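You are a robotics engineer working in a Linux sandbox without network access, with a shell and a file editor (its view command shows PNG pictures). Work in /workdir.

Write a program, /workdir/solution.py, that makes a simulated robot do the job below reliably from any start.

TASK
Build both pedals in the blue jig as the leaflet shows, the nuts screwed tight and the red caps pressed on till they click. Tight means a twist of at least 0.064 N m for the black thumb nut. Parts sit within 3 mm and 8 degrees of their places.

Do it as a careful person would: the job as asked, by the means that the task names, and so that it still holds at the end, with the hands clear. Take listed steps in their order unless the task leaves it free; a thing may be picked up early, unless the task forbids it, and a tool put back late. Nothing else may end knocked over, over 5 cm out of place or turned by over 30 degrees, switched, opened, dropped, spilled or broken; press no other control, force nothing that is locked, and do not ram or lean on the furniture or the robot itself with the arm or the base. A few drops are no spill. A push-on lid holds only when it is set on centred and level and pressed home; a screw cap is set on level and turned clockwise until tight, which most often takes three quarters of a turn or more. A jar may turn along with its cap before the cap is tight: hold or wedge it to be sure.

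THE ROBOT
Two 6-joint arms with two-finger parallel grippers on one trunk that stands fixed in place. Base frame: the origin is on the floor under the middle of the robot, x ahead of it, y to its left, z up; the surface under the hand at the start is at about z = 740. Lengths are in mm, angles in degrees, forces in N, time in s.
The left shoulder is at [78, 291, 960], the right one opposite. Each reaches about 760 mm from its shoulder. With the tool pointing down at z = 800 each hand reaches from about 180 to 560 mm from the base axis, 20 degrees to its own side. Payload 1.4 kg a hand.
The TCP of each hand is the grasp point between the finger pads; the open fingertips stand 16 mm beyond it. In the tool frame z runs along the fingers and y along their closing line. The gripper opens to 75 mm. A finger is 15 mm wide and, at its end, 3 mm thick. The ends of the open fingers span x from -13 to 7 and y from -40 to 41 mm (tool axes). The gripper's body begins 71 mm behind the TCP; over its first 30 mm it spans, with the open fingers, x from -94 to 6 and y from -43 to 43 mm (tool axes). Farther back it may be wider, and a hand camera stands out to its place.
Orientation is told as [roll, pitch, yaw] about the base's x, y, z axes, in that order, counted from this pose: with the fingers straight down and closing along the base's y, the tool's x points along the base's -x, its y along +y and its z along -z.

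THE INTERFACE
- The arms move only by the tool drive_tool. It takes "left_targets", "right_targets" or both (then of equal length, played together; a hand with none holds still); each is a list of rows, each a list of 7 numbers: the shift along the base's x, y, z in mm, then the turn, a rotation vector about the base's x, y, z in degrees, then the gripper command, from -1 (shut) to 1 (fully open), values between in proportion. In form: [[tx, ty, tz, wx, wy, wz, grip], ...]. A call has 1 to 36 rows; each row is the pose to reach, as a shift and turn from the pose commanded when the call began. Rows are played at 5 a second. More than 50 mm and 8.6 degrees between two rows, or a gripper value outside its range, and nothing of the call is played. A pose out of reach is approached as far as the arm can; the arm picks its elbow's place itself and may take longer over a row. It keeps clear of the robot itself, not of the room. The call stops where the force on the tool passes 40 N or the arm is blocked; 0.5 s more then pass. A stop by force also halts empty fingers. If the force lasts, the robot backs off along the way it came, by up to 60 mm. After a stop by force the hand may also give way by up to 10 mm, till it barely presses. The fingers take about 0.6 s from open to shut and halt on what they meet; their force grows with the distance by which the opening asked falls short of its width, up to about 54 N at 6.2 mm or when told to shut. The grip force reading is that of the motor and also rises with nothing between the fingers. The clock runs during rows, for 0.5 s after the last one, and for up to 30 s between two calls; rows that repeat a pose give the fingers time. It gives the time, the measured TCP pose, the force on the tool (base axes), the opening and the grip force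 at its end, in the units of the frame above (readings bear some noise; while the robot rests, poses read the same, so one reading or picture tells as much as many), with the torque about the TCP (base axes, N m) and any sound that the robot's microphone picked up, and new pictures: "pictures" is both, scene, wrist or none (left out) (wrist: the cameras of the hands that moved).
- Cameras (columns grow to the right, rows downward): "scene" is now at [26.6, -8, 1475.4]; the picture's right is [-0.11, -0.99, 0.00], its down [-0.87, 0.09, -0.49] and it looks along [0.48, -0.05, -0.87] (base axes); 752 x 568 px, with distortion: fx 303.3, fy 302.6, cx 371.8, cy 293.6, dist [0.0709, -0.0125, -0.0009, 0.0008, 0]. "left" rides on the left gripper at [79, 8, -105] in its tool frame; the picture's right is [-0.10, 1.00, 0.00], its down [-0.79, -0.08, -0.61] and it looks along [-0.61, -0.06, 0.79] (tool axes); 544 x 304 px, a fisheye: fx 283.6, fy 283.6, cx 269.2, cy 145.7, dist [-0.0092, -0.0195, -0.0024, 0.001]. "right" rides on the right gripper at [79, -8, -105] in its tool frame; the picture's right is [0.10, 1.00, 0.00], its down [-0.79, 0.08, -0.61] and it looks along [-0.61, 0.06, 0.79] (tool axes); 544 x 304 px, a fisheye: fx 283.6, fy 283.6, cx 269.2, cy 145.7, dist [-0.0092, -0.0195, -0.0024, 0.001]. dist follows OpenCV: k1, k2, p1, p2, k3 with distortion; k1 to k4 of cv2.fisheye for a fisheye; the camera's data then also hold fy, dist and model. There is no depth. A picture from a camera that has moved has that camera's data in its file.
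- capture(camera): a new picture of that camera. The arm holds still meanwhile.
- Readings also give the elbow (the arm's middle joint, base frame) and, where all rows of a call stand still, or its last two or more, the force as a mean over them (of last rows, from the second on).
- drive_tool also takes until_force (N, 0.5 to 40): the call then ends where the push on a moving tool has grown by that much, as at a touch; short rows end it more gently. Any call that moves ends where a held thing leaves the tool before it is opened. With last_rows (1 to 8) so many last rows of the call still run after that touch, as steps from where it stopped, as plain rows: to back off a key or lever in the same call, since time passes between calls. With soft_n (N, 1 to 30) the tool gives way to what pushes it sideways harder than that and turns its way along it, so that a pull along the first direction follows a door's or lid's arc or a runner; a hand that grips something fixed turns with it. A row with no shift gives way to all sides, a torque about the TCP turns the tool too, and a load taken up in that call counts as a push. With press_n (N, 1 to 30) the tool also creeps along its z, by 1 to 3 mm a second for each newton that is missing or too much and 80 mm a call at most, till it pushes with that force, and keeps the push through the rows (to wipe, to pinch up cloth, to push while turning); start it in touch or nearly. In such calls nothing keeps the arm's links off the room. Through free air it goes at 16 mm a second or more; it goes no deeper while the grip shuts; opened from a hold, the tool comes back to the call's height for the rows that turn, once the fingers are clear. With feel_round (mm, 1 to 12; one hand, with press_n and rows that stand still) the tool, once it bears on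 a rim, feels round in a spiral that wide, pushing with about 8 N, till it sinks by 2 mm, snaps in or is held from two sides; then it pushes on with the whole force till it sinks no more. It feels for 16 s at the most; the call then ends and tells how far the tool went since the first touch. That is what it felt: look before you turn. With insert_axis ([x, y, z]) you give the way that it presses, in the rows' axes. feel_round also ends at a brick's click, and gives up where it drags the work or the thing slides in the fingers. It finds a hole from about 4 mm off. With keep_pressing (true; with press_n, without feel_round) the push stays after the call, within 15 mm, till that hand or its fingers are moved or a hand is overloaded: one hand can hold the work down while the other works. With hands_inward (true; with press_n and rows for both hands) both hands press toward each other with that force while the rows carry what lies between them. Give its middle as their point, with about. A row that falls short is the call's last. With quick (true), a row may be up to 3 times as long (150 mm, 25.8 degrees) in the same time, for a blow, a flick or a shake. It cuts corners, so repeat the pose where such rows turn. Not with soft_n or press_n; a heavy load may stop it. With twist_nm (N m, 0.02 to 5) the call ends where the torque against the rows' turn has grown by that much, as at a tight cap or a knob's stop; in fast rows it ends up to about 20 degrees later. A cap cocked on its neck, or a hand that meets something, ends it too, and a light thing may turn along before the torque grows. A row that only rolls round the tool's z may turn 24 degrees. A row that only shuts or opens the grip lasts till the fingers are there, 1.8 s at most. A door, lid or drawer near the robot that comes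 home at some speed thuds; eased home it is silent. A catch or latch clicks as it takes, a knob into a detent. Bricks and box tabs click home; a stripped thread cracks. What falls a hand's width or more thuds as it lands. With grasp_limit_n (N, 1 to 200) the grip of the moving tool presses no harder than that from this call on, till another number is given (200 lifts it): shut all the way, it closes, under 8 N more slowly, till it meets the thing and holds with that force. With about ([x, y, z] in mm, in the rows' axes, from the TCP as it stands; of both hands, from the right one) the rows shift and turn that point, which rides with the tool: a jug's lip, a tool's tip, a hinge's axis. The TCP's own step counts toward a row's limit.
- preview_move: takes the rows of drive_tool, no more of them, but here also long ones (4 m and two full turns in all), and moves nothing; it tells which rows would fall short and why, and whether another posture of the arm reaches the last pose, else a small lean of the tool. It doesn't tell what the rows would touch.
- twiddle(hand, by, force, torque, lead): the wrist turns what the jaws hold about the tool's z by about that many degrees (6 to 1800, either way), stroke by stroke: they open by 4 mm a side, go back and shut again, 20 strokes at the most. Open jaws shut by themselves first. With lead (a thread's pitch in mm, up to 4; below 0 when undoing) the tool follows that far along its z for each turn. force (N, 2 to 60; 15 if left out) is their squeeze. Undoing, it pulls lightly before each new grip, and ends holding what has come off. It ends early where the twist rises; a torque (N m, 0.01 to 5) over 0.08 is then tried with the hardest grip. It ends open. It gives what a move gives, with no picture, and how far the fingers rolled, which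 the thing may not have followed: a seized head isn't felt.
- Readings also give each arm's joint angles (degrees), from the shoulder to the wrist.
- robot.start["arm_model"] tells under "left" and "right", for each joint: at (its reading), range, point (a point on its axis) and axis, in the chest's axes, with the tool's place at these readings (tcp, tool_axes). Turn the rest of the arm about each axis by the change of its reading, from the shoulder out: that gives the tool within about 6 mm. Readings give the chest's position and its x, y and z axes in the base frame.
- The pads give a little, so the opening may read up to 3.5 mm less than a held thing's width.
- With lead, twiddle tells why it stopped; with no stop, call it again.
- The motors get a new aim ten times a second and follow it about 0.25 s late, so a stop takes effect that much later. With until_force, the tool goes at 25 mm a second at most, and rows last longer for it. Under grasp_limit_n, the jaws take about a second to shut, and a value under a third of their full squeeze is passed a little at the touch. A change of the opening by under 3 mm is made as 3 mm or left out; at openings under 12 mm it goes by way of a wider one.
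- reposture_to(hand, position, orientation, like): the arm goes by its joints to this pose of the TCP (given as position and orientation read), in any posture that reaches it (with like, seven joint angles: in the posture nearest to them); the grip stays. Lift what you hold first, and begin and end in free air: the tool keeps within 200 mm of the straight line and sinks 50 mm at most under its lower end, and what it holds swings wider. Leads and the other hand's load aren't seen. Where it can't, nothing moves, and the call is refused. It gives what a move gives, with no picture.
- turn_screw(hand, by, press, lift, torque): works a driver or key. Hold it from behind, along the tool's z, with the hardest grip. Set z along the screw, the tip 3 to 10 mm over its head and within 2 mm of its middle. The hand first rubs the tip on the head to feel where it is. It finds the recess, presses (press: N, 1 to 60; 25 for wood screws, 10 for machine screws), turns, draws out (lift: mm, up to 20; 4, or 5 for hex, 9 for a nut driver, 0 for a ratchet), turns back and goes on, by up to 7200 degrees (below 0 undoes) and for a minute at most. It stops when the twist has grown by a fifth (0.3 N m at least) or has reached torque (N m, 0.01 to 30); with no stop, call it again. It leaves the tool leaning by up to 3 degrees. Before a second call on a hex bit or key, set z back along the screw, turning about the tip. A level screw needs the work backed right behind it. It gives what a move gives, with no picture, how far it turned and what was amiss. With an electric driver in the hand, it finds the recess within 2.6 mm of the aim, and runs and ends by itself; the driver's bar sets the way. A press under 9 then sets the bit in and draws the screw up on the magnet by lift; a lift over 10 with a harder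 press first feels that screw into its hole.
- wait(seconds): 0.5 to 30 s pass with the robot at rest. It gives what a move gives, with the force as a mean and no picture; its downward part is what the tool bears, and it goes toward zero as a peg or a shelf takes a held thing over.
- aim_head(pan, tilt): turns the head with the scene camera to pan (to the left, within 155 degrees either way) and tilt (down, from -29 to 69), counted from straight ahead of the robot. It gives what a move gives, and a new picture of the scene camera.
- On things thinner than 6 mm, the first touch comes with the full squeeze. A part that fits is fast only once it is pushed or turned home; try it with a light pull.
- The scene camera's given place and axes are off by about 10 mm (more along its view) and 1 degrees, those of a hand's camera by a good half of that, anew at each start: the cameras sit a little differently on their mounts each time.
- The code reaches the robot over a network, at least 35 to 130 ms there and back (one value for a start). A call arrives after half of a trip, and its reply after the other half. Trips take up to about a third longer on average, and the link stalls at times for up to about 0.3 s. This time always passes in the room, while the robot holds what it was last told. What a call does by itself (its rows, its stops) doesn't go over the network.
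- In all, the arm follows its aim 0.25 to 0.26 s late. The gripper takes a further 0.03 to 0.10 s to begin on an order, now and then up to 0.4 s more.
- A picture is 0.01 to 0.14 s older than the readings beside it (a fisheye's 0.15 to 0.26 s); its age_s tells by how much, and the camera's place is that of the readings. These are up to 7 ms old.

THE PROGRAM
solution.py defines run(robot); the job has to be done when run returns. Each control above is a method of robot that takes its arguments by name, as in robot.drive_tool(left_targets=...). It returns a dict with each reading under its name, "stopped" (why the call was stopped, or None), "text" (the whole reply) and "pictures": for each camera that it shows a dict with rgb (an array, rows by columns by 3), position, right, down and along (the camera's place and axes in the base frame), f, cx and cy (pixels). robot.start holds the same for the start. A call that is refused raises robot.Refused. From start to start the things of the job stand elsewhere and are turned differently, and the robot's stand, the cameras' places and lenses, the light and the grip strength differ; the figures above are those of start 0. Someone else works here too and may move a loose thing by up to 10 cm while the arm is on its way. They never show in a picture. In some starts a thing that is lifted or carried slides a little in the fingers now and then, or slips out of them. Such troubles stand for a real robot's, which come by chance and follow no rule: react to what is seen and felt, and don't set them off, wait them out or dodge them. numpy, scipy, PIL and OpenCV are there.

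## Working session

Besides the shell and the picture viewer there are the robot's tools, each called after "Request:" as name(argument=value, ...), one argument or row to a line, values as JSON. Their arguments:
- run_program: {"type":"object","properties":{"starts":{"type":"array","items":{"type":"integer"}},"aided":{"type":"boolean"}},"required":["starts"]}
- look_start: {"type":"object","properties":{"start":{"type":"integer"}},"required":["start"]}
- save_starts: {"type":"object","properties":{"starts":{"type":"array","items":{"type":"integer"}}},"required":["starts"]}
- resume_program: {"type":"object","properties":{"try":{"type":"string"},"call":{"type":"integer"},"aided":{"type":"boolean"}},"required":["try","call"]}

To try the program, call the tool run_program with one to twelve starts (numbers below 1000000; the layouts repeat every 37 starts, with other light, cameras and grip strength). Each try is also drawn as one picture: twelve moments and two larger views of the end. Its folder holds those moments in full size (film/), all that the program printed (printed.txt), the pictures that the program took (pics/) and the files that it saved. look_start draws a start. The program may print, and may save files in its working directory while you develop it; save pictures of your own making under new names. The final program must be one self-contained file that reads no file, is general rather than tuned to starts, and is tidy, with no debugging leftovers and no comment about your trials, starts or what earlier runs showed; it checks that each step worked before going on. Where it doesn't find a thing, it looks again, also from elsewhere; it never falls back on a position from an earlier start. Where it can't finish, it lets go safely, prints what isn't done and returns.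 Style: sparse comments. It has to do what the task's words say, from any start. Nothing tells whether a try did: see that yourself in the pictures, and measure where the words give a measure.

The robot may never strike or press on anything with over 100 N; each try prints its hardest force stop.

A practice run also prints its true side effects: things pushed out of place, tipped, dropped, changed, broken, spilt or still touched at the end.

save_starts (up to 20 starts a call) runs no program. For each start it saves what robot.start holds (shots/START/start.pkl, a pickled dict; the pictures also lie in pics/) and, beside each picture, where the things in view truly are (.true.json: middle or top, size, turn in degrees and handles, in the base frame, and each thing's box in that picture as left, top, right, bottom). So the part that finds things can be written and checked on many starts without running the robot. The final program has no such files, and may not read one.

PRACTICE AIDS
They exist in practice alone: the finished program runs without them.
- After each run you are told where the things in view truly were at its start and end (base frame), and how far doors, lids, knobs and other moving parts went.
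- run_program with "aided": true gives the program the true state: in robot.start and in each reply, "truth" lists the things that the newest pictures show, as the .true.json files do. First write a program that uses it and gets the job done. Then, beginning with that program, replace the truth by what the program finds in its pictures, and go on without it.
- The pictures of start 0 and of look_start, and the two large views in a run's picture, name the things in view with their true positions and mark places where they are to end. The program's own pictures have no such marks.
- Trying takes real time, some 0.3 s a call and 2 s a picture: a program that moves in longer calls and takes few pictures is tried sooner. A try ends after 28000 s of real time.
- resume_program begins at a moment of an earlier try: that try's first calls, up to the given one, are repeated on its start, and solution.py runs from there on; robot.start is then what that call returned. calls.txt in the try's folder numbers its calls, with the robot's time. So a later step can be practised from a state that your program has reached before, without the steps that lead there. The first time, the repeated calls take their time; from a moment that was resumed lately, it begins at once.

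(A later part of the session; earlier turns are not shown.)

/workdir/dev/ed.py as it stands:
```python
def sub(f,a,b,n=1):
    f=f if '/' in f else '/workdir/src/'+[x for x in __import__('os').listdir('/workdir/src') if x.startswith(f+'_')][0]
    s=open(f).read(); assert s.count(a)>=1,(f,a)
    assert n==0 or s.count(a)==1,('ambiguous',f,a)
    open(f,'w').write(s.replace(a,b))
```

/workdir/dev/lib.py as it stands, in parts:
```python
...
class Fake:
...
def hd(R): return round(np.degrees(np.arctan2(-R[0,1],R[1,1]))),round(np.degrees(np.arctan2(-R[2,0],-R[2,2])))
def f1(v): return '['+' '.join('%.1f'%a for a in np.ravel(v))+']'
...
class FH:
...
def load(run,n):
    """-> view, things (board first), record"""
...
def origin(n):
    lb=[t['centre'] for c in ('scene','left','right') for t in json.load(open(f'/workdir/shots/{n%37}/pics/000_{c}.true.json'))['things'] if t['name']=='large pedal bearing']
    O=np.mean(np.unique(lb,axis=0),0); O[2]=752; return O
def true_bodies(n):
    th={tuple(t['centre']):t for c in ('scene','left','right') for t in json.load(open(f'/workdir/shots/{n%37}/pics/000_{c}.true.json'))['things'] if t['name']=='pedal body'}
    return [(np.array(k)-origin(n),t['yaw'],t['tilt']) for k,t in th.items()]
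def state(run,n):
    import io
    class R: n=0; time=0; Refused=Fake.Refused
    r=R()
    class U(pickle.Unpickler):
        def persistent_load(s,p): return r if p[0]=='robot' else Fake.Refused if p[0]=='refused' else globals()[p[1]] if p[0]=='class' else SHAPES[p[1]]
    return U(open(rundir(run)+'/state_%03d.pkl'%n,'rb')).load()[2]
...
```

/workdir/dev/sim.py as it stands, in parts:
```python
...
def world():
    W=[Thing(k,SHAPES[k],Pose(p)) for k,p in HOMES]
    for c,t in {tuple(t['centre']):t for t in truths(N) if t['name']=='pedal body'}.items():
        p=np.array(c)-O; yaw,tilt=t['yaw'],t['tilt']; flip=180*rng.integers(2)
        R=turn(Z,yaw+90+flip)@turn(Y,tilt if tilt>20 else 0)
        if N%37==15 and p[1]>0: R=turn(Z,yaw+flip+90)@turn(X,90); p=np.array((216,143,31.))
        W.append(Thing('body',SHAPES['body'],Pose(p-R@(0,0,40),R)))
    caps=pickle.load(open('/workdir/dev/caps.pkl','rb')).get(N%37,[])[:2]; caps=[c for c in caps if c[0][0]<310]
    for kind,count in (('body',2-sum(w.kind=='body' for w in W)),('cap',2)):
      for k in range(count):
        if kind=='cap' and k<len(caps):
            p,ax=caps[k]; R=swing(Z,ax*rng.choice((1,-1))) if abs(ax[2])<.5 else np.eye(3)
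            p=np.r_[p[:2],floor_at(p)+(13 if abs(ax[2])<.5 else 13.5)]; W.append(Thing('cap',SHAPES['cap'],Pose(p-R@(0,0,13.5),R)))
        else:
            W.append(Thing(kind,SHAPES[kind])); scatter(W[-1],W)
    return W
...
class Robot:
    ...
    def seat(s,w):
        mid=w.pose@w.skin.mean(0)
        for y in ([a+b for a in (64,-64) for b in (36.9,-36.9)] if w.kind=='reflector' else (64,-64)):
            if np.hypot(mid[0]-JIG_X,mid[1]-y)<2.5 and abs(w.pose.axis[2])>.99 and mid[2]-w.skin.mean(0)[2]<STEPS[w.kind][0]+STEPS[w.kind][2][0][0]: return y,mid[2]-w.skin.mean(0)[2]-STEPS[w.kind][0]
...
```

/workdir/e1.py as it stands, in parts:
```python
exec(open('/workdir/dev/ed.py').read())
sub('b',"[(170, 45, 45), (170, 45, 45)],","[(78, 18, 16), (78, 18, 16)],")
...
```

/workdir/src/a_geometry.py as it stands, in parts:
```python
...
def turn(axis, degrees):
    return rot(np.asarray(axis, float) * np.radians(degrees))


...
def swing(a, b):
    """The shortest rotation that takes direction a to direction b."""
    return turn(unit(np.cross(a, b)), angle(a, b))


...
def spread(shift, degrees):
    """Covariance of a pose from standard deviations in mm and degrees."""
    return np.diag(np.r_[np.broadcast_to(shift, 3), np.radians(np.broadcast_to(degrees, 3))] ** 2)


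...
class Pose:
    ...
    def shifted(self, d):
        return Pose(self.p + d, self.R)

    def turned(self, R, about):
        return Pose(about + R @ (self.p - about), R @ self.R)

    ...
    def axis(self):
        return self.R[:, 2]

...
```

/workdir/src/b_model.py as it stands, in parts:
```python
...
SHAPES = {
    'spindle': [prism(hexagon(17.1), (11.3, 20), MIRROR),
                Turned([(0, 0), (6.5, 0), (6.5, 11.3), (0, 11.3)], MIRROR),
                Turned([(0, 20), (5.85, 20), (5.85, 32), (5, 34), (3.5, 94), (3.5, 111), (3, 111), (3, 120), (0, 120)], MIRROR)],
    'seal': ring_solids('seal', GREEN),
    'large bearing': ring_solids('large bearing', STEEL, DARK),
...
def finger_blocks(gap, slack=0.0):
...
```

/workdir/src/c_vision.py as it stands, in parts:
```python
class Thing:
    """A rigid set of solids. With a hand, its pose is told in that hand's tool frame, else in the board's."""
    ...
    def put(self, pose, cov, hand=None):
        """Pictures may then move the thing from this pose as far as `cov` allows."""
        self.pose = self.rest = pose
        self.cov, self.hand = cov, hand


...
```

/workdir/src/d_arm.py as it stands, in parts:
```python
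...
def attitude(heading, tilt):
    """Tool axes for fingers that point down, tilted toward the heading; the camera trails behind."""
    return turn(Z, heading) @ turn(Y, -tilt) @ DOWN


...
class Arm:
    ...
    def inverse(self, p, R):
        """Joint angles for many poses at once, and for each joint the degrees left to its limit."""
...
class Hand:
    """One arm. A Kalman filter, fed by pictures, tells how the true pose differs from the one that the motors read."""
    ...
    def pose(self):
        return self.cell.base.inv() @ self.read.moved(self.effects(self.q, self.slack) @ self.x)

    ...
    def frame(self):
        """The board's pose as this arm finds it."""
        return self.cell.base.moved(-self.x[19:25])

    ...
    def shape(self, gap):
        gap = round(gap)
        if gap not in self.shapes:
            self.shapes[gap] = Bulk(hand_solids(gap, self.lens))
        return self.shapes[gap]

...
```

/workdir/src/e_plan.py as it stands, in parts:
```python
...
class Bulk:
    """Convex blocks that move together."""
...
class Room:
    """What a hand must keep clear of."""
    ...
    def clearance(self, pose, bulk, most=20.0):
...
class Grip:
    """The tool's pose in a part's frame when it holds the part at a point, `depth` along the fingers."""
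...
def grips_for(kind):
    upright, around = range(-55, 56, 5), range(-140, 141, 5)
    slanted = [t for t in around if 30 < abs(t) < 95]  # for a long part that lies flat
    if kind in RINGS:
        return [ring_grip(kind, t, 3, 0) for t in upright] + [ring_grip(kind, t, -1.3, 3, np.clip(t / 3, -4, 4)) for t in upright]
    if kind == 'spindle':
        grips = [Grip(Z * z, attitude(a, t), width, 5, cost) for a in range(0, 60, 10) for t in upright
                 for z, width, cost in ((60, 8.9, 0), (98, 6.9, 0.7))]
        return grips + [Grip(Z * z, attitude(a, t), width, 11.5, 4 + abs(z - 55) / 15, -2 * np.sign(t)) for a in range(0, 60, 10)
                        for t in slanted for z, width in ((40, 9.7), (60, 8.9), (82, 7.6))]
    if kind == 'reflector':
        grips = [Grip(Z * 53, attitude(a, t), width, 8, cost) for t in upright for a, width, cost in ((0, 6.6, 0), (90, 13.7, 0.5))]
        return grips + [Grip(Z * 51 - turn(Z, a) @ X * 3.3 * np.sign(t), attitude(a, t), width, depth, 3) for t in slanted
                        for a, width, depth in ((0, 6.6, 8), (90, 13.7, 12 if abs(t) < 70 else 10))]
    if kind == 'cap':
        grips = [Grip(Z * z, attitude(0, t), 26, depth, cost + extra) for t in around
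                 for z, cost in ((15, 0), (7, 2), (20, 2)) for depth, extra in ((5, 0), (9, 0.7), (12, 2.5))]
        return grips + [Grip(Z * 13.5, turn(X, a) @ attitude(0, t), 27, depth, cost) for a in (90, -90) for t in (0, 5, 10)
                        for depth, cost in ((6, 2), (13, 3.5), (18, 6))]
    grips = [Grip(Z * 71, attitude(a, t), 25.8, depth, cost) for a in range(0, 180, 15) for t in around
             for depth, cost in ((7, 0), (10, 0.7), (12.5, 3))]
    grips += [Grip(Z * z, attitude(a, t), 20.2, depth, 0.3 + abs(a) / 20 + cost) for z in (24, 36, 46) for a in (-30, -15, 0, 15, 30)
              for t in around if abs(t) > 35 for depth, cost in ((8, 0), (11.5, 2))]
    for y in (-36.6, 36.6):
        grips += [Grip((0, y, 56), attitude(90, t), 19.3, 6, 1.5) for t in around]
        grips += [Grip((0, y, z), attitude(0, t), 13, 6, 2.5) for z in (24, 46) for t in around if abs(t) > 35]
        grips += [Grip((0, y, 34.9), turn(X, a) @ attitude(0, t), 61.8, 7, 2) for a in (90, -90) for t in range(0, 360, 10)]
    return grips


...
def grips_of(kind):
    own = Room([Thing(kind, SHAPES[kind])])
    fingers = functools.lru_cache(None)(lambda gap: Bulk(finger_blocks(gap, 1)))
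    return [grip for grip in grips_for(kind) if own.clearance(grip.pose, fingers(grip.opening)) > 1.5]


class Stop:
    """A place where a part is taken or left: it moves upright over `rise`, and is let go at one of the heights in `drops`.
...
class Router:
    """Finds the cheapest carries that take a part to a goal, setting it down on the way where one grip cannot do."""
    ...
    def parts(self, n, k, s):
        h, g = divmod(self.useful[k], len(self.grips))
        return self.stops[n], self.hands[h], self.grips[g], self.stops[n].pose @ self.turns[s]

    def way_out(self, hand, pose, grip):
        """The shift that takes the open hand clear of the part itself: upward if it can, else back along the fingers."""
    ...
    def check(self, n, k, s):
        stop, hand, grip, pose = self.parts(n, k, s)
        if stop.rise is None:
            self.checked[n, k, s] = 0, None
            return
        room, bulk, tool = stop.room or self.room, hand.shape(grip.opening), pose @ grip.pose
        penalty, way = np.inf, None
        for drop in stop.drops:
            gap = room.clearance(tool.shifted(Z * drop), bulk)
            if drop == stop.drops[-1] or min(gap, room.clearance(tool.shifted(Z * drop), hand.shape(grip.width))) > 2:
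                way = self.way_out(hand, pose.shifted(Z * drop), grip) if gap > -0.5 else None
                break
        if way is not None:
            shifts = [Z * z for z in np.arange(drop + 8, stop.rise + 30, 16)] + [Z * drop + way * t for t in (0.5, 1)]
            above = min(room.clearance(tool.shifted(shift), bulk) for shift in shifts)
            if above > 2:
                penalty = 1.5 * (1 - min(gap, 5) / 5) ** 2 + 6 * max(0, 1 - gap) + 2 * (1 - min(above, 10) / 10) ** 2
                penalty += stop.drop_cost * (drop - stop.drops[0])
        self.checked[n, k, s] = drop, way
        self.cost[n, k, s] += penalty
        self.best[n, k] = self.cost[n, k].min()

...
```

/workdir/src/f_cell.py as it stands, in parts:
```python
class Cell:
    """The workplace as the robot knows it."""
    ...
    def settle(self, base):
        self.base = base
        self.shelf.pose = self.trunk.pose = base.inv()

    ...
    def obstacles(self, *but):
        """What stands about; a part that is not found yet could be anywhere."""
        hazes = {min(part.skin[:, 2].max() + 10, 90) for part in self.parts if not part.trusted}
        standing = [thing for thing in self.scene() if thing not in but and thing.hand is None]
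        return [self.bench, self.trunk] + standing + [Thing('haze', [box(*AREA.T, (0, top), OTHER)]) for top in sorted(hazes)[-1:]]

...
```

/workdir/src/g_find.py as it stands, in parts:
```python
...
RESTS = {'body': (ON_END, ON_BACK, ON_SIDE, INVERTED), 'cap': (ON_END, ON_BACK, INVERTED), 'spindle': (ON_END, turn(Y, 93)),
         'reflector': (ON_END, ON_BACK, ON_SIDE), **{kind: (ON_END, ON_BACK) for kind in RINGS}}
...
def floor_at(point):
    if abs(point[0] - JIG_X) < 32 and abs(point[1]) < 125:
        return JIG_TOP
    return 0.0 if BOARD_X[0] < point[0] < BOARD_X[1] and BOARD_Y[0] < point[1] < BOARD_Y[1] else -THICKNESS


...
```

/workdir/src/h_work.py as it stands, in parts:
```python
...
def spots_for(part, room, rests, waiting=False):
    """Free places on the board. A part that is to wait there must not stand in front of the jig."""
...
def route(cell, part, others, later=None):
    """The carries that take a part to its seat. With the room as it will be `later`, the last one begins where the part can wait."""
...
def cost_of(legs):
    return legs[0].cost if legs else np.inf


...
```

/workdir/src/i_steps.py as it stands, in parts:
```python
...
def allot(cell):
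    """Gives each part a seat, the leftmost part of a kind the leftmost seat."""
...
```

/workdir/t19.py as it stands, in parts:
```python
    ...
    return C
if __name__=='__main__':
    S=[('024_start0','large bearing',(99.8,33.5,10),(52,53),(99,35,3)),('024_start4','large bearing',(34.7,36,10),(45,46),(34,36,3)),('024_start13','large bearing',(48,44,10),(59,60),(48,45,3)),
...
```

View /workdir/runs/026_start48/pics/000_scene.png

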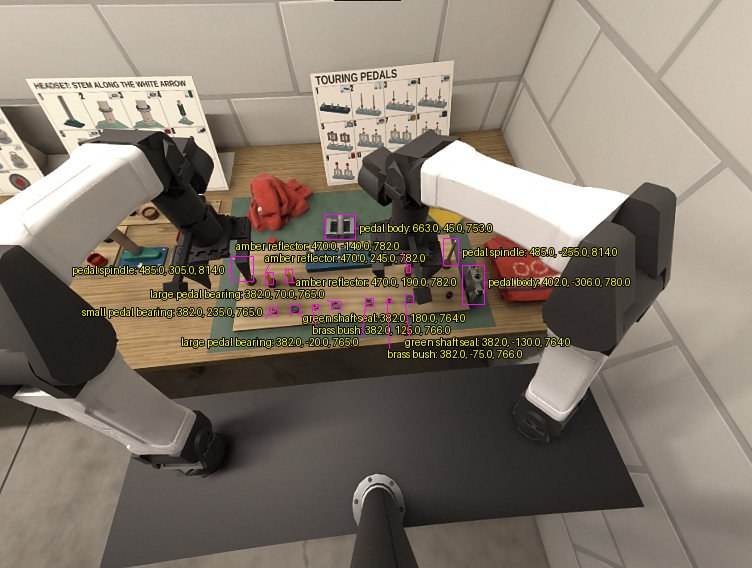

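```bash
cd /workdir; export OMP_NUM_THREADS=1; cat > t31.py <<'E'
exec(open('dev/lib.py').read())
c=state('025_start48',47)
part=[p for p in c.parts if p.kind=='body' and p.pose.p[0]>200][0]
print(np.degrees(c.hands[0].arm.range).round())
around=range(-140,141,5)
G=list(grips_of('body'))
G+=[Grip(Z*4.5,attitude(a,t),25.8,depth,9) for a in (-30,-15,0,15,30) for t in around if abs(t)>35 for depth in (8,11.5)]
G+=[Grip((0,y,10),attitude(a,t),13,depth,8) for a in (0,) for y in (-36.6,36.6) for t in around if abs(t)>35 for depth in (6,10)]
G+=[Grip((0,y,z),attitude(a,t),13,depth,7) for z in (24,) for a in (0,) for y in (-36.6,36.6) for t in around if abs(t)>35 for depth in (10,14)]
own=Room([Thing('body',SHAPES['body'])])
room=Room(c.obstacles(part))
rows=[]
for hand in c.hands:
  for g in G:
    for a in (0,180):
        tool=part.pose@Pose(R=turn(Z,a))@g.pose
        if not(tool.R[2,2]<-.55 and abs(tool.R[2,1])<.6): continue
        q,rm=hand.arm.inverse((hand.frame@tool.p)[None],(hand.frame.R@tool.R)[None])
        q,rm2=hand.arm.inverse((hand.frame@(tool.p+Z*36))[None],(hand.frame.R@tool.R)[None])
        rm=np.minimum(rm,rm2)[0]
        if rm.min()>-10:
            cl=room.clearance(tool,hand.shape(g.opening))
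            if cl>-4: rows.append((round(rm.min()),hand.side,f1(g.point),hd(tool.R),'lean %d'%np.degrees(np.arcsin(tool.R[2,1])),'room %.1f'%cl,'own %.1f'%own.clearance(g.pose,Bulk(finger_blocks(g.opening,1))),g.cost))
rows.sort(key=lambda r:-r[0])
for r in rows[:40]: print(*r)
E
python3 t31.py; cat tab2.py | head -30; python3 tab2.py | head -60
```

```text
[[-148.  173.]
 [ -88.  118.]
 [   2.  175.]
 [ -88.   88.]
 [   2.  178.]
 [-118.  118.]]
51 left [0.0 0.0 4.5] (-4, 45) lean -30 room -3.5 own -1.5 9
51 left [0.0 0.0 4.5] (-4, 50) lean -15 room -1.9 own -1.9 9
47 left [0.0 36.6 10.0] (-4, 50) lean 0 room -0.7 own -0.6 8
46 left [0.0 36.6 10.0] (-4, 50) lean 0 room -3.8 own -1.2 8
44 left [0.0 0.0 4.5] (-4, 40) lean -30 room -3.3 own -1.8 9
44 left [0.0 0.0 4.5] (-4, 45) lean -15 room 0.8 own -1.8 9
43 left [0.0 0.0 4.5] (-4, 45) lean -15 room -1.6 own -1.8 9
43 left [0.0 0.0 4.5] (-4, 50) lean 0 room 1.8 own -1.1 9
42 left [0.0 0.0 4.5] (-4, 50) lean 0 room -0.5 own -1.0 9
39 left [0.0 36.6 10.0] (-4, 45) lean 0 room -0.9 own -0.6 8
38 left [0.0 36.6 10.0] (-4, 45) lean 0 room -3.8 own -1.3 8
36 left [0.0 0.0 4.5] (-4, 40) lean -15 room 1.0 own -1.8 9
35 left [0.0 0.0 4.5] (-4, 35) lean -30 room -3.1 own -2.0 9
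35 left [0.0 0.0 4.5] (-4, 40) lean -15 room -1.6 own -1.8 9
35 left [0.0 0.0 4.5] (-4, 45) lean 0 room 5.8 own -1.0 9
34 left [0.0 0.0 4.5] (-4, 45) lean 0 room 3.3 own -1.0 9
34 left [0.0 0.0 4.5] (-4, 50) lean 14 room 0.3 own -1.9 9
33 left [0.0 0.0 4.5] (-4, 50) lean 14 room -1.6 own -1.8 9
32 left [0.0 -36.6 10.0] (-4, 50) lean 0 room 0.8 own -0.6 8
31 left [0.0 -36.6 10.0] (-4, 50) lean 0 room -1.8 own -1.2 8
31 right [0.0 0.0 4.5] (-4, 45) lean 29 room -3.5 own -1.5 9
29 left [0.0 36.6 10.0] (-4, 40) lean 0 room 4.7 own -0.7 8
28 left [0.0 36.6 10.0] (-4, 40) lean 0 room 1.7 own -1.3 8
25 left [0.0 0.0 4.5] (-4, 35) lean -15 room 1.3 own -1.9 9
24 left [0.0 0.0 4.5] (-4, 30) lean -30 room -2.8 own -2.3 9
24 left [0.0 0.0 4.5] (-4, 35) lean -15 room -1.5 own -1.8 9
24 left [0.0 0.0 4.5] (-4, 40) lean 0 room 6.0 own -1.0 9
23 left [0.0 0.0 4.5] (-4, 40) lean 0 room 3.4 own -1.0 9
23 right [0.0 0.0 4.5] (-4, 40) lean 29 room -3.3 own -1.8 9
22 left [0.0 0.0 4.5] (-4, 45) lean 14 room 0.8 own -1.8 9
22 left [0.0 -36.6 10.0] (-4, 45) lean 0 room 3.2 own -0.6 8
22 left [0.0 36.6 24.0] (-4, 40) lean 0 room 6.6 own -1.0 7
21 left [0.0 0.0 4.5] (-4, 45) lean 14 room -1.6 own -1.8 9
21 right [0.0 0.0 4.5] (-4, 50) lean 14 room -1.2 own -1.9 9
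20 left [0.0 -36.6 10.0] (-4, 45) lean 0 room 1.3 own -1.3 8
20 left [0.0 36.6 24.0] (-4, 40) lean 0 room 4.7 own -1.5 7
20 right [0.0 0.0 4.5] (-4, 50) lean 14 room -3.4 own -1.8 9
17 left [0.0 0.0 36.0] (-4, 40) lean -15 room 1.0 own 2.5 3.05
15 left [0.0 36.6 10.0] (-4, 35) lean 0 room 5.0 own -0.7 8
14 left [0.0 36.6 10.0] (-4, 35) lean 0 room 1.7 own -1.4 8
import json,pickle,sys,os
import numpy as np
for s in range(37):
    th={}
    for c in ['scene','left','right']:
        for t in json.load(open(f'shots/{s}/pics/000_{c}.true.json'))['things']:
            th[(t['name'],tuple(t['centre']))]=t
    st=pickle.load(open(f'shots/{s}/start.pkl','rb'))
    lb=[k[1] for k in th if k[0]=='large pedal bearing']
    o=np.mean(lb,0)
    print(s,'origin',o[:2],len(th),'bodies',[(tuple(int(x) for x in np.array(k[1])-[o[0],o[1],0]),int(v['yaw']),v['tilt'],v['foot_top_z']) for k,v in sorted(th.items()) if k[0]=='pedal body'], [ (k[0],k[1],v['yaw'],v['tilt']) for k,v in th.items() if k[0]!='pedal body' and (v['tilt'] or v['yaw']!=-90)])
0 origin [332. -25.] 16 bodies [((48, -182, 792), -99, 0, [752.0, 832.0]), ((180, 215, 796), -90, 0, [756.0, 836.0])] []
1 origin [332. -75.] 16 bodies [((-11, -313, 792), -11, 0, [752.0, 832.0]), ((204, 282, 792), 7, 0, [752.0, 832.0])] []
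2 origin [432.  75.] 16 bodies [((-72, -249, 780), 70, 0, [740.0, 820.0]), ((279, 295, 754), -90, 89, [739.0, 768.0])] []
3 origin [382. -25.] 16 bodies [((-68, -42, 780), -106, 0, [740.0, 820.0]), ((264, 35, 753), -92, 90, [740.0, 766.0])] []
4 origin [332.  25.] 16 bodies [((155, -181, 793), 140, 7, [748.0, 838.0]), ((180, 215, 796), -90, 0, [756.0, 836.0])] []
5 origin [282. -75.] 16 bodies [((162, 274, 792), -126, 0, [752.0, 832.0]), ((240, -30, 780), -85, 0, [740.0, 820.0])] []
6 origin [282. -25.] 16 bodies [((58, -289, 792), 104, 0, [752.0, 832.0]), ((260, 322, 753), 123, 90, [740.0, 766.0])] []
7 origin [232. -75.] 16 bodies [((-9, -375, 764), 179, 74, [740.0, 788.0]), ((58, 310, 792), -99, 0, [752.0, 832.0])] []
8 origin [382. -75.] 16 bodies [((116, -340, 780), -17, 0, [740.0, 820.0]), ((264, 228, 756), 122, 95, [736.0, 776.0])] []
9 origin [382.  25.] 16 bodies [((174, -252, 792), 14, 0, [752.0, 832.0]), ((265, 190, 756), -128, 95, [736.0, 776.0])] []
10 origin [282. -25.] 16 bodies [((30, -348, 780), -176, 0, [740.0, 820.0]), ((142, 249, 772), 51, 81, [749.0, 796.0])] [('pedal spindle', (383.0, 258.0, 814.0), -89.0, 3)]
11 origin [382.  25.] 16 bodies [((20, -331, 780), 180, 0, [740.0, 820.0]), ((281, 20, 753), 86, 90, [740.0, 766.0])] []
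12 origin [332.  25.] 16 bodies [((130, 193, 792), 99, 0, [752.0, 832.0]), ((243, -161, 780), -104, 0, [740.0, 820.0])] []
13 origin [282.  25.] 16 bodies [((46, 147, 792), 92, 0, [752.0, 832.0]), ((150, -301, 792), 75, 0, [752.0, 832.0])] []
14 origin [332. -25.] 16 bodies [((243, -206, 783), 39, 9, [736.0, 829.0]), ((266, 273, 757), 121, 96, [737.0, 776.0])] []
15 origin [432. -25.] 16 bodies [((146, -359, 756), -27, 95, [736.0, 776.0]), ((216, 143, 766), -162, 90, [737.0, 795.0])] []
16 origin [382. -25.] 16 bodies [((34, -373, 764), 168, 74, [738.0, 789.0]), ((216, 274, 792), 36, 0, [752.0, 832.0])] []
17 origin [282. -75.] 16 bodies [((175, 265, 792), 41, 0, [752.0, 832.0]), ((270, -172, 756), 125, 94, [736.0, 775.0])] []
18 origin [332. -75.] 16 bodies [((189, 250, 792), 111, 0, [752.0, 832.0]), ((191, -181, 792), -29, 0, [752.0, 832.0])] []
19 origin [382.  25.] 16 bodies [((55, -39, 792), -109, 0, [752.0, 832.0]), ((215, 150, 792), 90, 0, [752.0, 832.0])] []
20 origin [332. -25.] 16 bodies [((46, -40, 792), 98, 0, [752.0, 832.0]), ((160, 231, 792), -178, 0, [752.0, 832.0])] []
21 origin [332. -25.] 16 bodies [((50, -307, 792), 69, 0, [752.0, 832.0]), ((151, 203, 793), 177, 7, [748.0, 838.0])] []
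22 origin [432. -25.] 16 bodies [((180, -215, 796), -90, 0, [756.0, 836.0]), ((206, 274, 792), 32, 0, [752.0, 832.0])] []
23 origin [ 282. -125.] 16 bodies [((181, -290, 792), -156, 0, [752.0, 832.0]), ((270, 89, 753), 70, 90, [740.0, 766.0])] []
24 origin [382.  25.] 16 bodies [((187, -257, 793), 120, 7, [748.0, 838.0]), ((241, 227, 783), -170, 9, [736.0, 829.0])] []
25 origin [432.  25.] 16 bodies [((238, 183, 783), 151, 9, [736.0, 830.0]), ((270, -167, 753), -85, 90, [737.0, 769.0])] []
26 origin [432. -25.] 16 bodies [((-74, -228, 780), 104, 0, [740.0, 820.0]), ((186, 269, 792), -120, 0, [752.0, 832.0])] []
27 origin [332. -75.] 16 bodies [((30, -346, 780), 176, 0, [740.0, 820.0]), ((242, 212, 780), 103, 0, [740.0, 820.0])] []
28 origin [332. -25.] 16 bodies [((159, -186, 793), -54, 7, [748.0, 838.0]), ((204, 260, 792), 11, 0, [752.0, 832.0])] []
29 origin [382.  25.] 16 bodies [((124, -334, 780), 5, 0, [740.0, 820.0]), ((217, 250, 792), 136, 0, [752.0, 832.0])] []
30 origin [432. -75.] 16 bodies [((150, 214, 793), -143, 4, [750.0, 836.0]), ((195, -170, 792), -177, 0, [752.0, 832.0])] []
31 origin [432. -75.] 16 bodies [((183, -287, 792), -58, 0, [752.0, 832.0]), ((188, 310, 792), 115, 0, [752.0, 832.0])] []
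32 origin [ 432. -125.] 16 bodies [((167, -254, 792), 1, 0, [752.0, 832.0]), ((216, 273, 792), 59, 0, [752.0, 832.0])] []
33 origin [432. -25.] 16 bodies [((183, 262, 792), 113, 0, [752.0, 832.0]), ((263, -164, 756), -46, 95, [736.0, 777.0])] []
34 origin [382.  25.] 16 bodies [((153, 286, 792), 103, 0, [752.0, 832.0]), ((182, -265, 793), 72, 6, [749.0, 837.0])] []
35 origin [382.  75.] 16 bodies [((147, -204, 792), 47, 0, [752.0, 832.0]), ((211, 224, 792), -101, 0, [752.0, 832.0])] []
36 origin [ 382. -125.] 16 bodies [((57, 90, 792), -102, 0, [752.0, 832.0]), ((76, -45, 792), 83, 0, [752.0, 832.0])] []
```

```bash
cd /workdir; export OMP_NUM_THREADS=1; cat > t32.py <<'E'
exec(open('dev/lib.py').read())
c=state('025_start48',47)
part=[p for p in c.parts if p.kind=='body' and p.pose.p[0]>200][0]
room=Room(c.obstacles(part))
spots=spots_for(part,room,RESTS['body'],False)
print(len(spots),[(f1(s.pose@(0,0,40))) for s in spots if abs(s.pose.axis[2])<.5][::3])
r=Router(c.hands,grips_of('body'),part,room,Stop(part.pose,24,ready=False),[part.seat.stop(None)],spots)
for k,s in np.argwhere(np.isfinite(r.cost[0])):
    stop,hand,grip,pose=r.parts(0,k,s); tool=pose@grip.pose; bulk=hand.shape(grip.opening)
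    gap=room.clearance(tool,bulk); way=r.way_out(hand,pose,grip)
    if gap>-4: print(hand.side,f1(grip.point),hd(tool.R),'lean %d'%np.degrees(np.arcsin(tool.R[2,1])),'gap %.1f'%gap,way,way is not None and [round(room.clearance(tool.shifted(x),bulk),1) for x in (Z*8,Z*24,way/2,way)],np.isfinite(r.best[:,k]).sum())
E
python3 t32.py
```

```text
185 ['[50.0 0.0 12.9]', '[50.0 0.0 12.9]', '[50.0 0.0 12.9]', '[50.0 0.0 43.1]', '[50.0 0.0 43.1]', '[50.0 0.0 43.1]', '[50.0 0.0 43.1]', '[55.0 70.0 12.9]', '[55.0 70.0 43.1]', '[55.0 70.0 43.1]', '[55.0 70.0 43.1]', '[55.0 70.0 43.1]', '[55.0 -70.0 43.1]', '[55.0 -70.0 43.1]', '[55.0 -70.0 43.1]', '[55.0 -70.0 43.1]', '[55.0 125.0 43.1]', '[55.0 125.0 43.1]', '[55.0 125.0 43.1]', '[55.0 -125.0 43.1]', '[55.0 -125.0 43.1]', '[45.0 190.0 43.1]', '[45.0 -190.0 43.1]', '[45.0 250.0 43.1]', '[45.0 250.0 43.1]', '[45.0 -250.0 43.1]', '[45.0 -250.0 43.1]', '[150.0 168.0 43.1]', '[150.0 168.0 43.1]', '[150.0 168.0 43.1]', '[150.0 168.0 43.1]', '[150.0 -168.0 43.1]', '[150.0 -168.0 43.1]', '[150.0 -168.0 43.1]', '[175.0 265.0 43.1]', '[175.0 265.0 43.1]', '[175.0 265.0 43.1]', '[175.0 -265.0 43.1]', '[175.0 -265.0 43.1]', '[175.0 -265.0 43.1]']
left [0.0 0.0 36.0] (-4, 40) lean -15 gap 1.0 [ 0.  0. 24.] [0.8, 9.0, 0.7, 9.0] 14
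left [0.0 0.0 46.0] (-4, 40) lean -15 gap -1.7 [ 0.  0. 24.] [1.6, 8.9, 1.5, 8.9] 14
left [0.0 0.0 46.0] (-4, 40) lean -15 gap 0.8 [ 0.  0. 24.] [1.6, 11.1, 2.1, 11.1] 14
```

```bash
cd /workdir; export OMP_NUM_THREADS=1; python3 - <<'E'
exec(open('/workdir/dev/ed.py').read())
sub('e',"for z in (24, 46) for t in around if abs(t) > 35]","for z in (24, 29, 41, 46) for t in around if abs(t) > 35]")
sub('e',"for z in (24, 36, 46) for a in (-30, -15, 0, 15, 30)","for z in (24, 30, 36, 41, 46) for a in (-30, -15, 0, 15, 30)")
sub('e',"""            if above > 2:
                penalty = 1.5 * (1 - min(gap, 5) / 5) ** 2 + 6 * max(0, 1 - gap) + 2 * (1 - min(above, 10) / 10) ** 2
                penalty += stop.drop_cost * (drop - stop.drops[0])
""","""            if above > 0.5:
                penalty = 1.5 * (1 - min(gap, 5) / 5) ** 2 + 6 * max(0, 1 - gap) + stop.drop_cost * (drop - stop.drops[0])
                penalty += 2 * (1 - min(above, 10) / 10) ** 2 + 12 * max(0, 2 - above)
""")
E
cat > t33.py <<'E'
exec(open('dev/lib.py').read())
def show(l): return '%s%s%s g%s to%s'%(l.hand.side[0],hd((l.source@l.grip.pose).R),hd((l.target@l.grip.pose).R),f1(l.grip.point[1:]),f1(l.target.p[:2]))
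Hand.calibrate=lambda s,p:0
def cell_for(N):
    c=Cell(Fake(N)); c.settle(Pose(origin(N))); c.adrift=False
    B=[p for p in c.parts if p.kind=='body']; C=[p for p in c.parts if p.kind=='cap']
    for b,(p,yaw,tilt) in zip(B,true_bodies(N)):
        R=turn(Z,yaw+90)@turn(Y,tilt if tilt>20 else 0)
        b.put(Pose(p-R@(0,0,40),R),spread(1,1)); b.trusted=True; b.mid=p
    caps=[x for x in pickle.load(open('dev/caps.pkl','rb')).get(N,[])[:2] if x[0][0]<310]
    for k,b in enumerate(C):
        if k<len(caps):
            p,ax=caps[k]; R=swing(Z,ax) if abs(ax[2])<.5 else np.eye(3); p=np.r_[p[:2],floor_at(p)+13.3]; b.put(Pose(p-R@(0,0,13.5),R),spread(1,1))
        else: b.put(Pose((-90,100*k,-12)),spread(1,1))
        b.trusted=True
    allot(c); return c,B,C
if __name__=='__main__':
  for N in map(int,sys.argv[1:]):
    c,B,C=cell_for(N)
    for b in B:
        if abs(b.pose.axis[2])>.5: continue
        for flip in (0,180):
            b.pose=b.pose.turned(turn(Z,flip),b.mid); t0=time.time()
            legs=route(c,b,c.obstacles(b))
            print(N,f1(b.mid),f1(b.pose.axis),'%.1f'%cost_of(legs),' > '.join(map(show,legs)),'%.0fs'%(time.time()-t0),flush=True)
E
(python3 t33.py 11 2 3 6 7 8 9 10 > o1.txt & python3 t33.py 14 15 16 17 23 25 33 > o2.txt; wait); cat o1.txt o2.txt | cut -c1-190
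```

```text
11 [281.0 20.0 1.0] [-1.0 0.1 0.0] 11.2 l(-4, 40)(-150, -50) g[0.0 71.0] to[55.0 -70.0] > l(-15, 30)(-45, 30) g[0.0 71.0] to[149.8 64.0] 1s
11 [281.0 20.0 1.0] [1.0 -0.1 0.0] 22.3 l(-4, 40)(-60, 40) g[36.6 29.0] to[30.0 34.6] > r(120, 50)(150, -40) g[0.0 71.0] to[50.0 0.0] > l(-75, 30)(-45, 30) g[0.0 71.0] to[149.8 64.0] 2s
2 [279.0 295.0 2.0] [1.0 0.0 0.0] 21.6 l(0, 41)(-120, 40) g[0.0 30.0] to[70.0 34.6] > r(60, 40)(150, -50) g[0.0 41.0] to[55.0 -70.0] > l(-30, 35)(0, 35) g[0.0 71.0] to[149.8 64.0] 2s
2 [279.0 295.0 2.0] [-1.0 0.0 0.0] 10.0 l(0, 49)(-120, -40) g[0.0 36.0] to[55.0 70.0] > l(60, 35)(0, 35) g[0.0 71.0] to[149.8 64.0] 0s
3 [264.0 35.0 1.0] [1.0 -0.0 0.0] 24.1 l(-2, 40)(-60, 40) g[36.6 29.0] to[30.0 34.6] > r(120, 50)(-60, -40) g[0.0 71.0] to[50.0 0.0] > l(-105, 35)(-45, 35) g[0.0 71.0] to[149.8 64.0] 2s
3 [264.0 35.0 1.0] [-1.0 0.0 0.0] 11.9 l(-2, 45)(60, -45) g[0.0 71.0] to[50.0 0.0] > l(15, 35)(-45, 35) g[0.0 71.0] to[149.8 64.0] 0s
6 [260.0 322.0 1.0] [-0.8 -0.5 0.0] 7.4 l(33, 40)(90, -50) g[0.0 30.0] to[175.0 265.0] > l(45, 20)(-45, 20) g[0.0 71.0] to[149.8 64.0] 1s
6 [260.0 322.0 1.0] [0.8 0.5 0.0] 12.9 l(33, 10)(-150, 10) g[0.0 41.0] to[84.6 20.0] > l(30, 40)(90, -50) g[0.0 30.0] to[175.0 265.0] > l(45, 20)(-45, 20) g[0.0 71.0] to[149.8 64.0] 2s
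7 [-9.0 -375.0 12.0] [-0.0 -1.0 0.3] 12.4 r(-91, 16)(120, 0) g[0.0 71.0] to[70.0 -34.6] > l(-60, 40)(60, -50) g[0.0 41.0] to[150.0 168.0] > r(60, 15)(0, 15) g[0.0 71.0] to[149.8 -64.0] 3s
7 [-9.0 -375.0 12.0] [0.0 1.0 0.3] 6.8 r(-91, 29)(90, -45) g[0.0 36.0] to[175.0 -265.0] > r(-45, 15)(45, 15) g[0.0 71.0] to[149.8 -64.0] 1s
8 [264.0 228.0 4.0] [-0.8 -0.5 -0.1] 10.1 l(32, 45)(-150, -50) g[0.0 41.0] to[55.0 70.0] > r(75, 35)(45, 35) g[0.0 71.0] to[149.8 64.0] 0s
8 [264.0 228.0 4.0] [0.8 0.5 -0.1] 20.3 l(32, 40)(-120, 45) g[0.0 30.0] to[70.0 34.6] > r(60, 45)(120, -45) g[0.0 36.0] to[55.0 -70.0] > r(-15, 35)(45, 35) g[0.0 71.0] to[149.8 64.0] 2s
9 [265.0 190.0 4.0] [0.8 -0.6 -0.1] 16.1 l(-38, 35)(-120, 40) g[0.0 30.0] to[70.0 34.6] > r(60, 40)(150, -50) g[0.0 41.0] to[50.0 0.0] > l(-75, 30)(-45, 30) g[0.0 71.0] to[149.8 64.0] 2s
9 [265.0 190.0 4.0] [-0.8 0.6 -0.1] 8.8 l(-38, 45)(-150, -50) g[0.0 41.0] to[50.0 0.0] > l(-15, 30)(-45, 30) g[0.0 71.0] to[149.8 64.0] 0s
10 [142.0 249.0 20.0] [-0.8 0.6 0.2] 8.8 l(-39, 56)(-150, -25) g[0.0 71.0] to[50.0 0.0] > l(-15, 20)(-45, 20) g[0.0 71.0] to[149.8 64.0] 1s
10 [142.0 249.0 20.0] [0.8 -0.6 0.2] 12.4 l(-39, 9)(-150, 0) g[0.0 71.0] to[84.6 20.0] > l(30, 40)(90, -50) g[0.0 30.0] to[175.0 265.0] > l(45, 20)(-45, 20) g[0.0 71.0] to[149.8 64.0] 2s
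14 [266.0 273.0 5.0] [-0.9 -0.5 -0.1] 8.3 l(31, 46)(90, -50) g[0.0 30.0] to[175.0 265.0] > l(45, 25)(-45, 25) g[0.0 71.0] to[149.8 64.0] 1s
14 [266.0 273.0 5.0] [0.9 0.5 -0.1] 13.6 l(31, 19)(-120, 25) g[0.0 24.0] to[70.0 34.6] > r(60, 45)(150, -45) g[0.0 36.0] to[50.0 0.0] > l(-75, 25)(-45, 25) g[0.0 71.0] to[149.8 64.0] 2s
15 [216.0 143.0 14.0] [0.3 -1.0 0.0] 23.3 l(-72, 30)(-120, 30) g[0.0 30.0] to[70.0 34.6] > r(60, 40)(150, -50) g[0.0 41.0] to[50.0 0.0] > l(-75, 40)(-45, 40) g[0.0 71.0] to[149.8 64.0] 2s
15 [216.0 143.0 14.0] [-0.3 1.0 0.0] 14.0 l(-72, 50)(-150, -40) g[0.0 71.0] to[50.0 0.0] > l(-15, 40)(-45, 40) g[0.0 71.0] to[149.8 64.0] 0s
15 [146.0 -359.0 4.0] [0.5 0.9 -0.1] 17.9 r(63, 20)(120, 25) g[0.0 24.0] to[70.0 -34.6] > l(-60, 40)(-150, -50) g[0.0 41.0] to[50.0 0.0] > r(30, 40)(0, 40) g[0.0 71.0] to[149.8 -64.0] 2s
15 [146.0 -359.0 4.0] [-0.5 -0.9 -0.1] 16.5 r(63, 25)(-30, 20) g[0.0 46.0] to[84.6 -20.0] > l(-30, 40)(-150, -50) g[0.0 41.0] to[50.0 0.0] > r(30, 40)(0, 40) g[0.0 71.0] to[149.8 -64.0] 3s
16 [34.0 -373.0 12.0] [-0.2 -0.9 0.3] 7.5 r(78, 24)(150, -50) g[0.0 41.0] to[50.0 0.0] > r(15, 30)(45, 30) g[0.0 71.0] to[149.8 -64.0] 1s
16 [34.0 -373.0 12.0] [0.2 0.9 0.3] 7.1 r(-102, 34)(150, -40) g[0.0 36.0] to[55.0 70.0] > r(15, 30)(45, 30) g[0.0 71.0] to[149.8 -64.0] 1s
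17 [270.0 -172.0 4.0] [-0.8 -0.6 -0.1] 7.6 r(35, 39)(-120, -55) g[0.0 41.0] to[175.0 -265.0] > r(-75, 15)(45, 15) g[0.0 71.0] to[149.8 -64.0] 0s
17 [270.0 -172.0 4.0] [0.8 0.6 -0.1] 12.9 r(35, 11)(-60, 15) g[0.0 41.0] to[30.0 34.6] > r(120, 35)(-120, -55) g[0.0 41.0] to[175.0 -265.0] > r(-75, 15)(45, 15) g[0.0 71.0] to[149.8 -64.0] 2
23 [270.0 89.0 1.0] [-0.9 0.3 0.0] 7.7 l(-20, 40)(60, -50) g[0.0 41.0] to[150.0 168.0] > r(60, 20)(0, 20) g[0.0 71.0] to[149.8 64.0] 1s
23 [270.0 89.0 1.0] [0.9 -0.3 0.0] 14.2 l(-20, 30)(-120, 30) g[0.0 30.0] to[70.0 34.6] > r(60, 40)(90, -50) g[0.0 41.0] to[55.0 -125.0] > r(-45, 20)(45, 20) g[0.0 71.0] to[149.8 64.0] 2s
25 [270.0 -167.0 1.0] [1.0 0.1 0.0] 24.7 r(5, 45)(60, 45) g[0.0 30.0] to[30.0 -34.6] > l(-120, 50)(-120, -40) g[-36.6 29.0] to[55.0 70.0] > r(60, 45)(0, 45) g[0.0 71.0] to[149.8 -64.0] 2s
25 [270.0 -167.0 1.0] [-1.0 -0.1 0.0] 13.9 r(5, 40)(150, -50) g[0.0 71.0] to[50.0 0.0] > r(15, 40)(45, 40) g[0.0 71.0] to[149.8 -64.0] 0s
33 [263.0 -164.0 4.0] [0.7 0.7 -0.1] 24.4 r(44, 45)(120, 50) g[36.6 46.0] to[70.0 -34.6] > l(-60, 40)(-150, -50) g[0.0 41.0] to[50.0 0.0] > r(30, 40)(0, 40) g[0.0 71.0] to[149.8 -64.0] 2s
33 [263.0 -164.0 4.0] [-0.7 -0.7 -0.1] 12.9 r(44, 50)(150, -45) g[0.0 36.0] to[50.0 0.0] > r(-30, 40)(0, 40) g[0.0 71.0] to[149.8 -64.0] 1s
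```

```bash
cd /workdir && ls && ls runs | tail -5 && wc -l src/*.py && cat mk.sh
```

```text
__pycache__
bak
dev
e1.py
lg.sh
mk.sh
mont.py
o1.txt
o2.txt
off
pics
runs
shots
solution.py
src
start0
sv.py
t1.py
t10.py
t11.py
t12.py
t13.py
t14.py
t15.py
t16.py
t17.py
t18.py
t19.py
t2.py
t20.py
t21.py
t22.py
t23.py
t24.py
t25.py
t26.py
t27.py
t28.py
t29.py
t3.py
t30.py
t31.py
t32.py
t33.py
t4.py
t5.py
t6.py
t7.py
t8.py
t9.py
tab.py
tab2.py
v.py
025_start48
025_start62
025_start70
025_start93
026_start48
   243 src/a_geometry.py
   134 src/b_model.py
   381 src/c_vision.py
   252 src/d_arm.py
   260 src/e_plan.py
   106 src/f_cell.py
   294 src/g_find.py
   222 src/h_work.py
   342 src/i_steps.py
    47 src/z_run.py
  2281 total
#!/bin/bash
# mk.sh [dev|final] [main file] [state file]
cd /workdir
if [ "$1" = final ]; then cat src/[a-z]_*.py | grep -v '#DEV' > solution.py
else cat src/[a-y]_*.py dev/hooks.py ${2:-src/z_run.py} > solution.py
 if [ -n "$3" ]; then python3 -c "import zlib,base64,sys; print('STATE=%r'%base64.b64encode(zlib.compress(open('$3','rb').read())))" >> solution.py; else echo "STATE=None" >> solution.py; fi
fi
python3 -m py_compile solution.py && wc -l solution.py
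```

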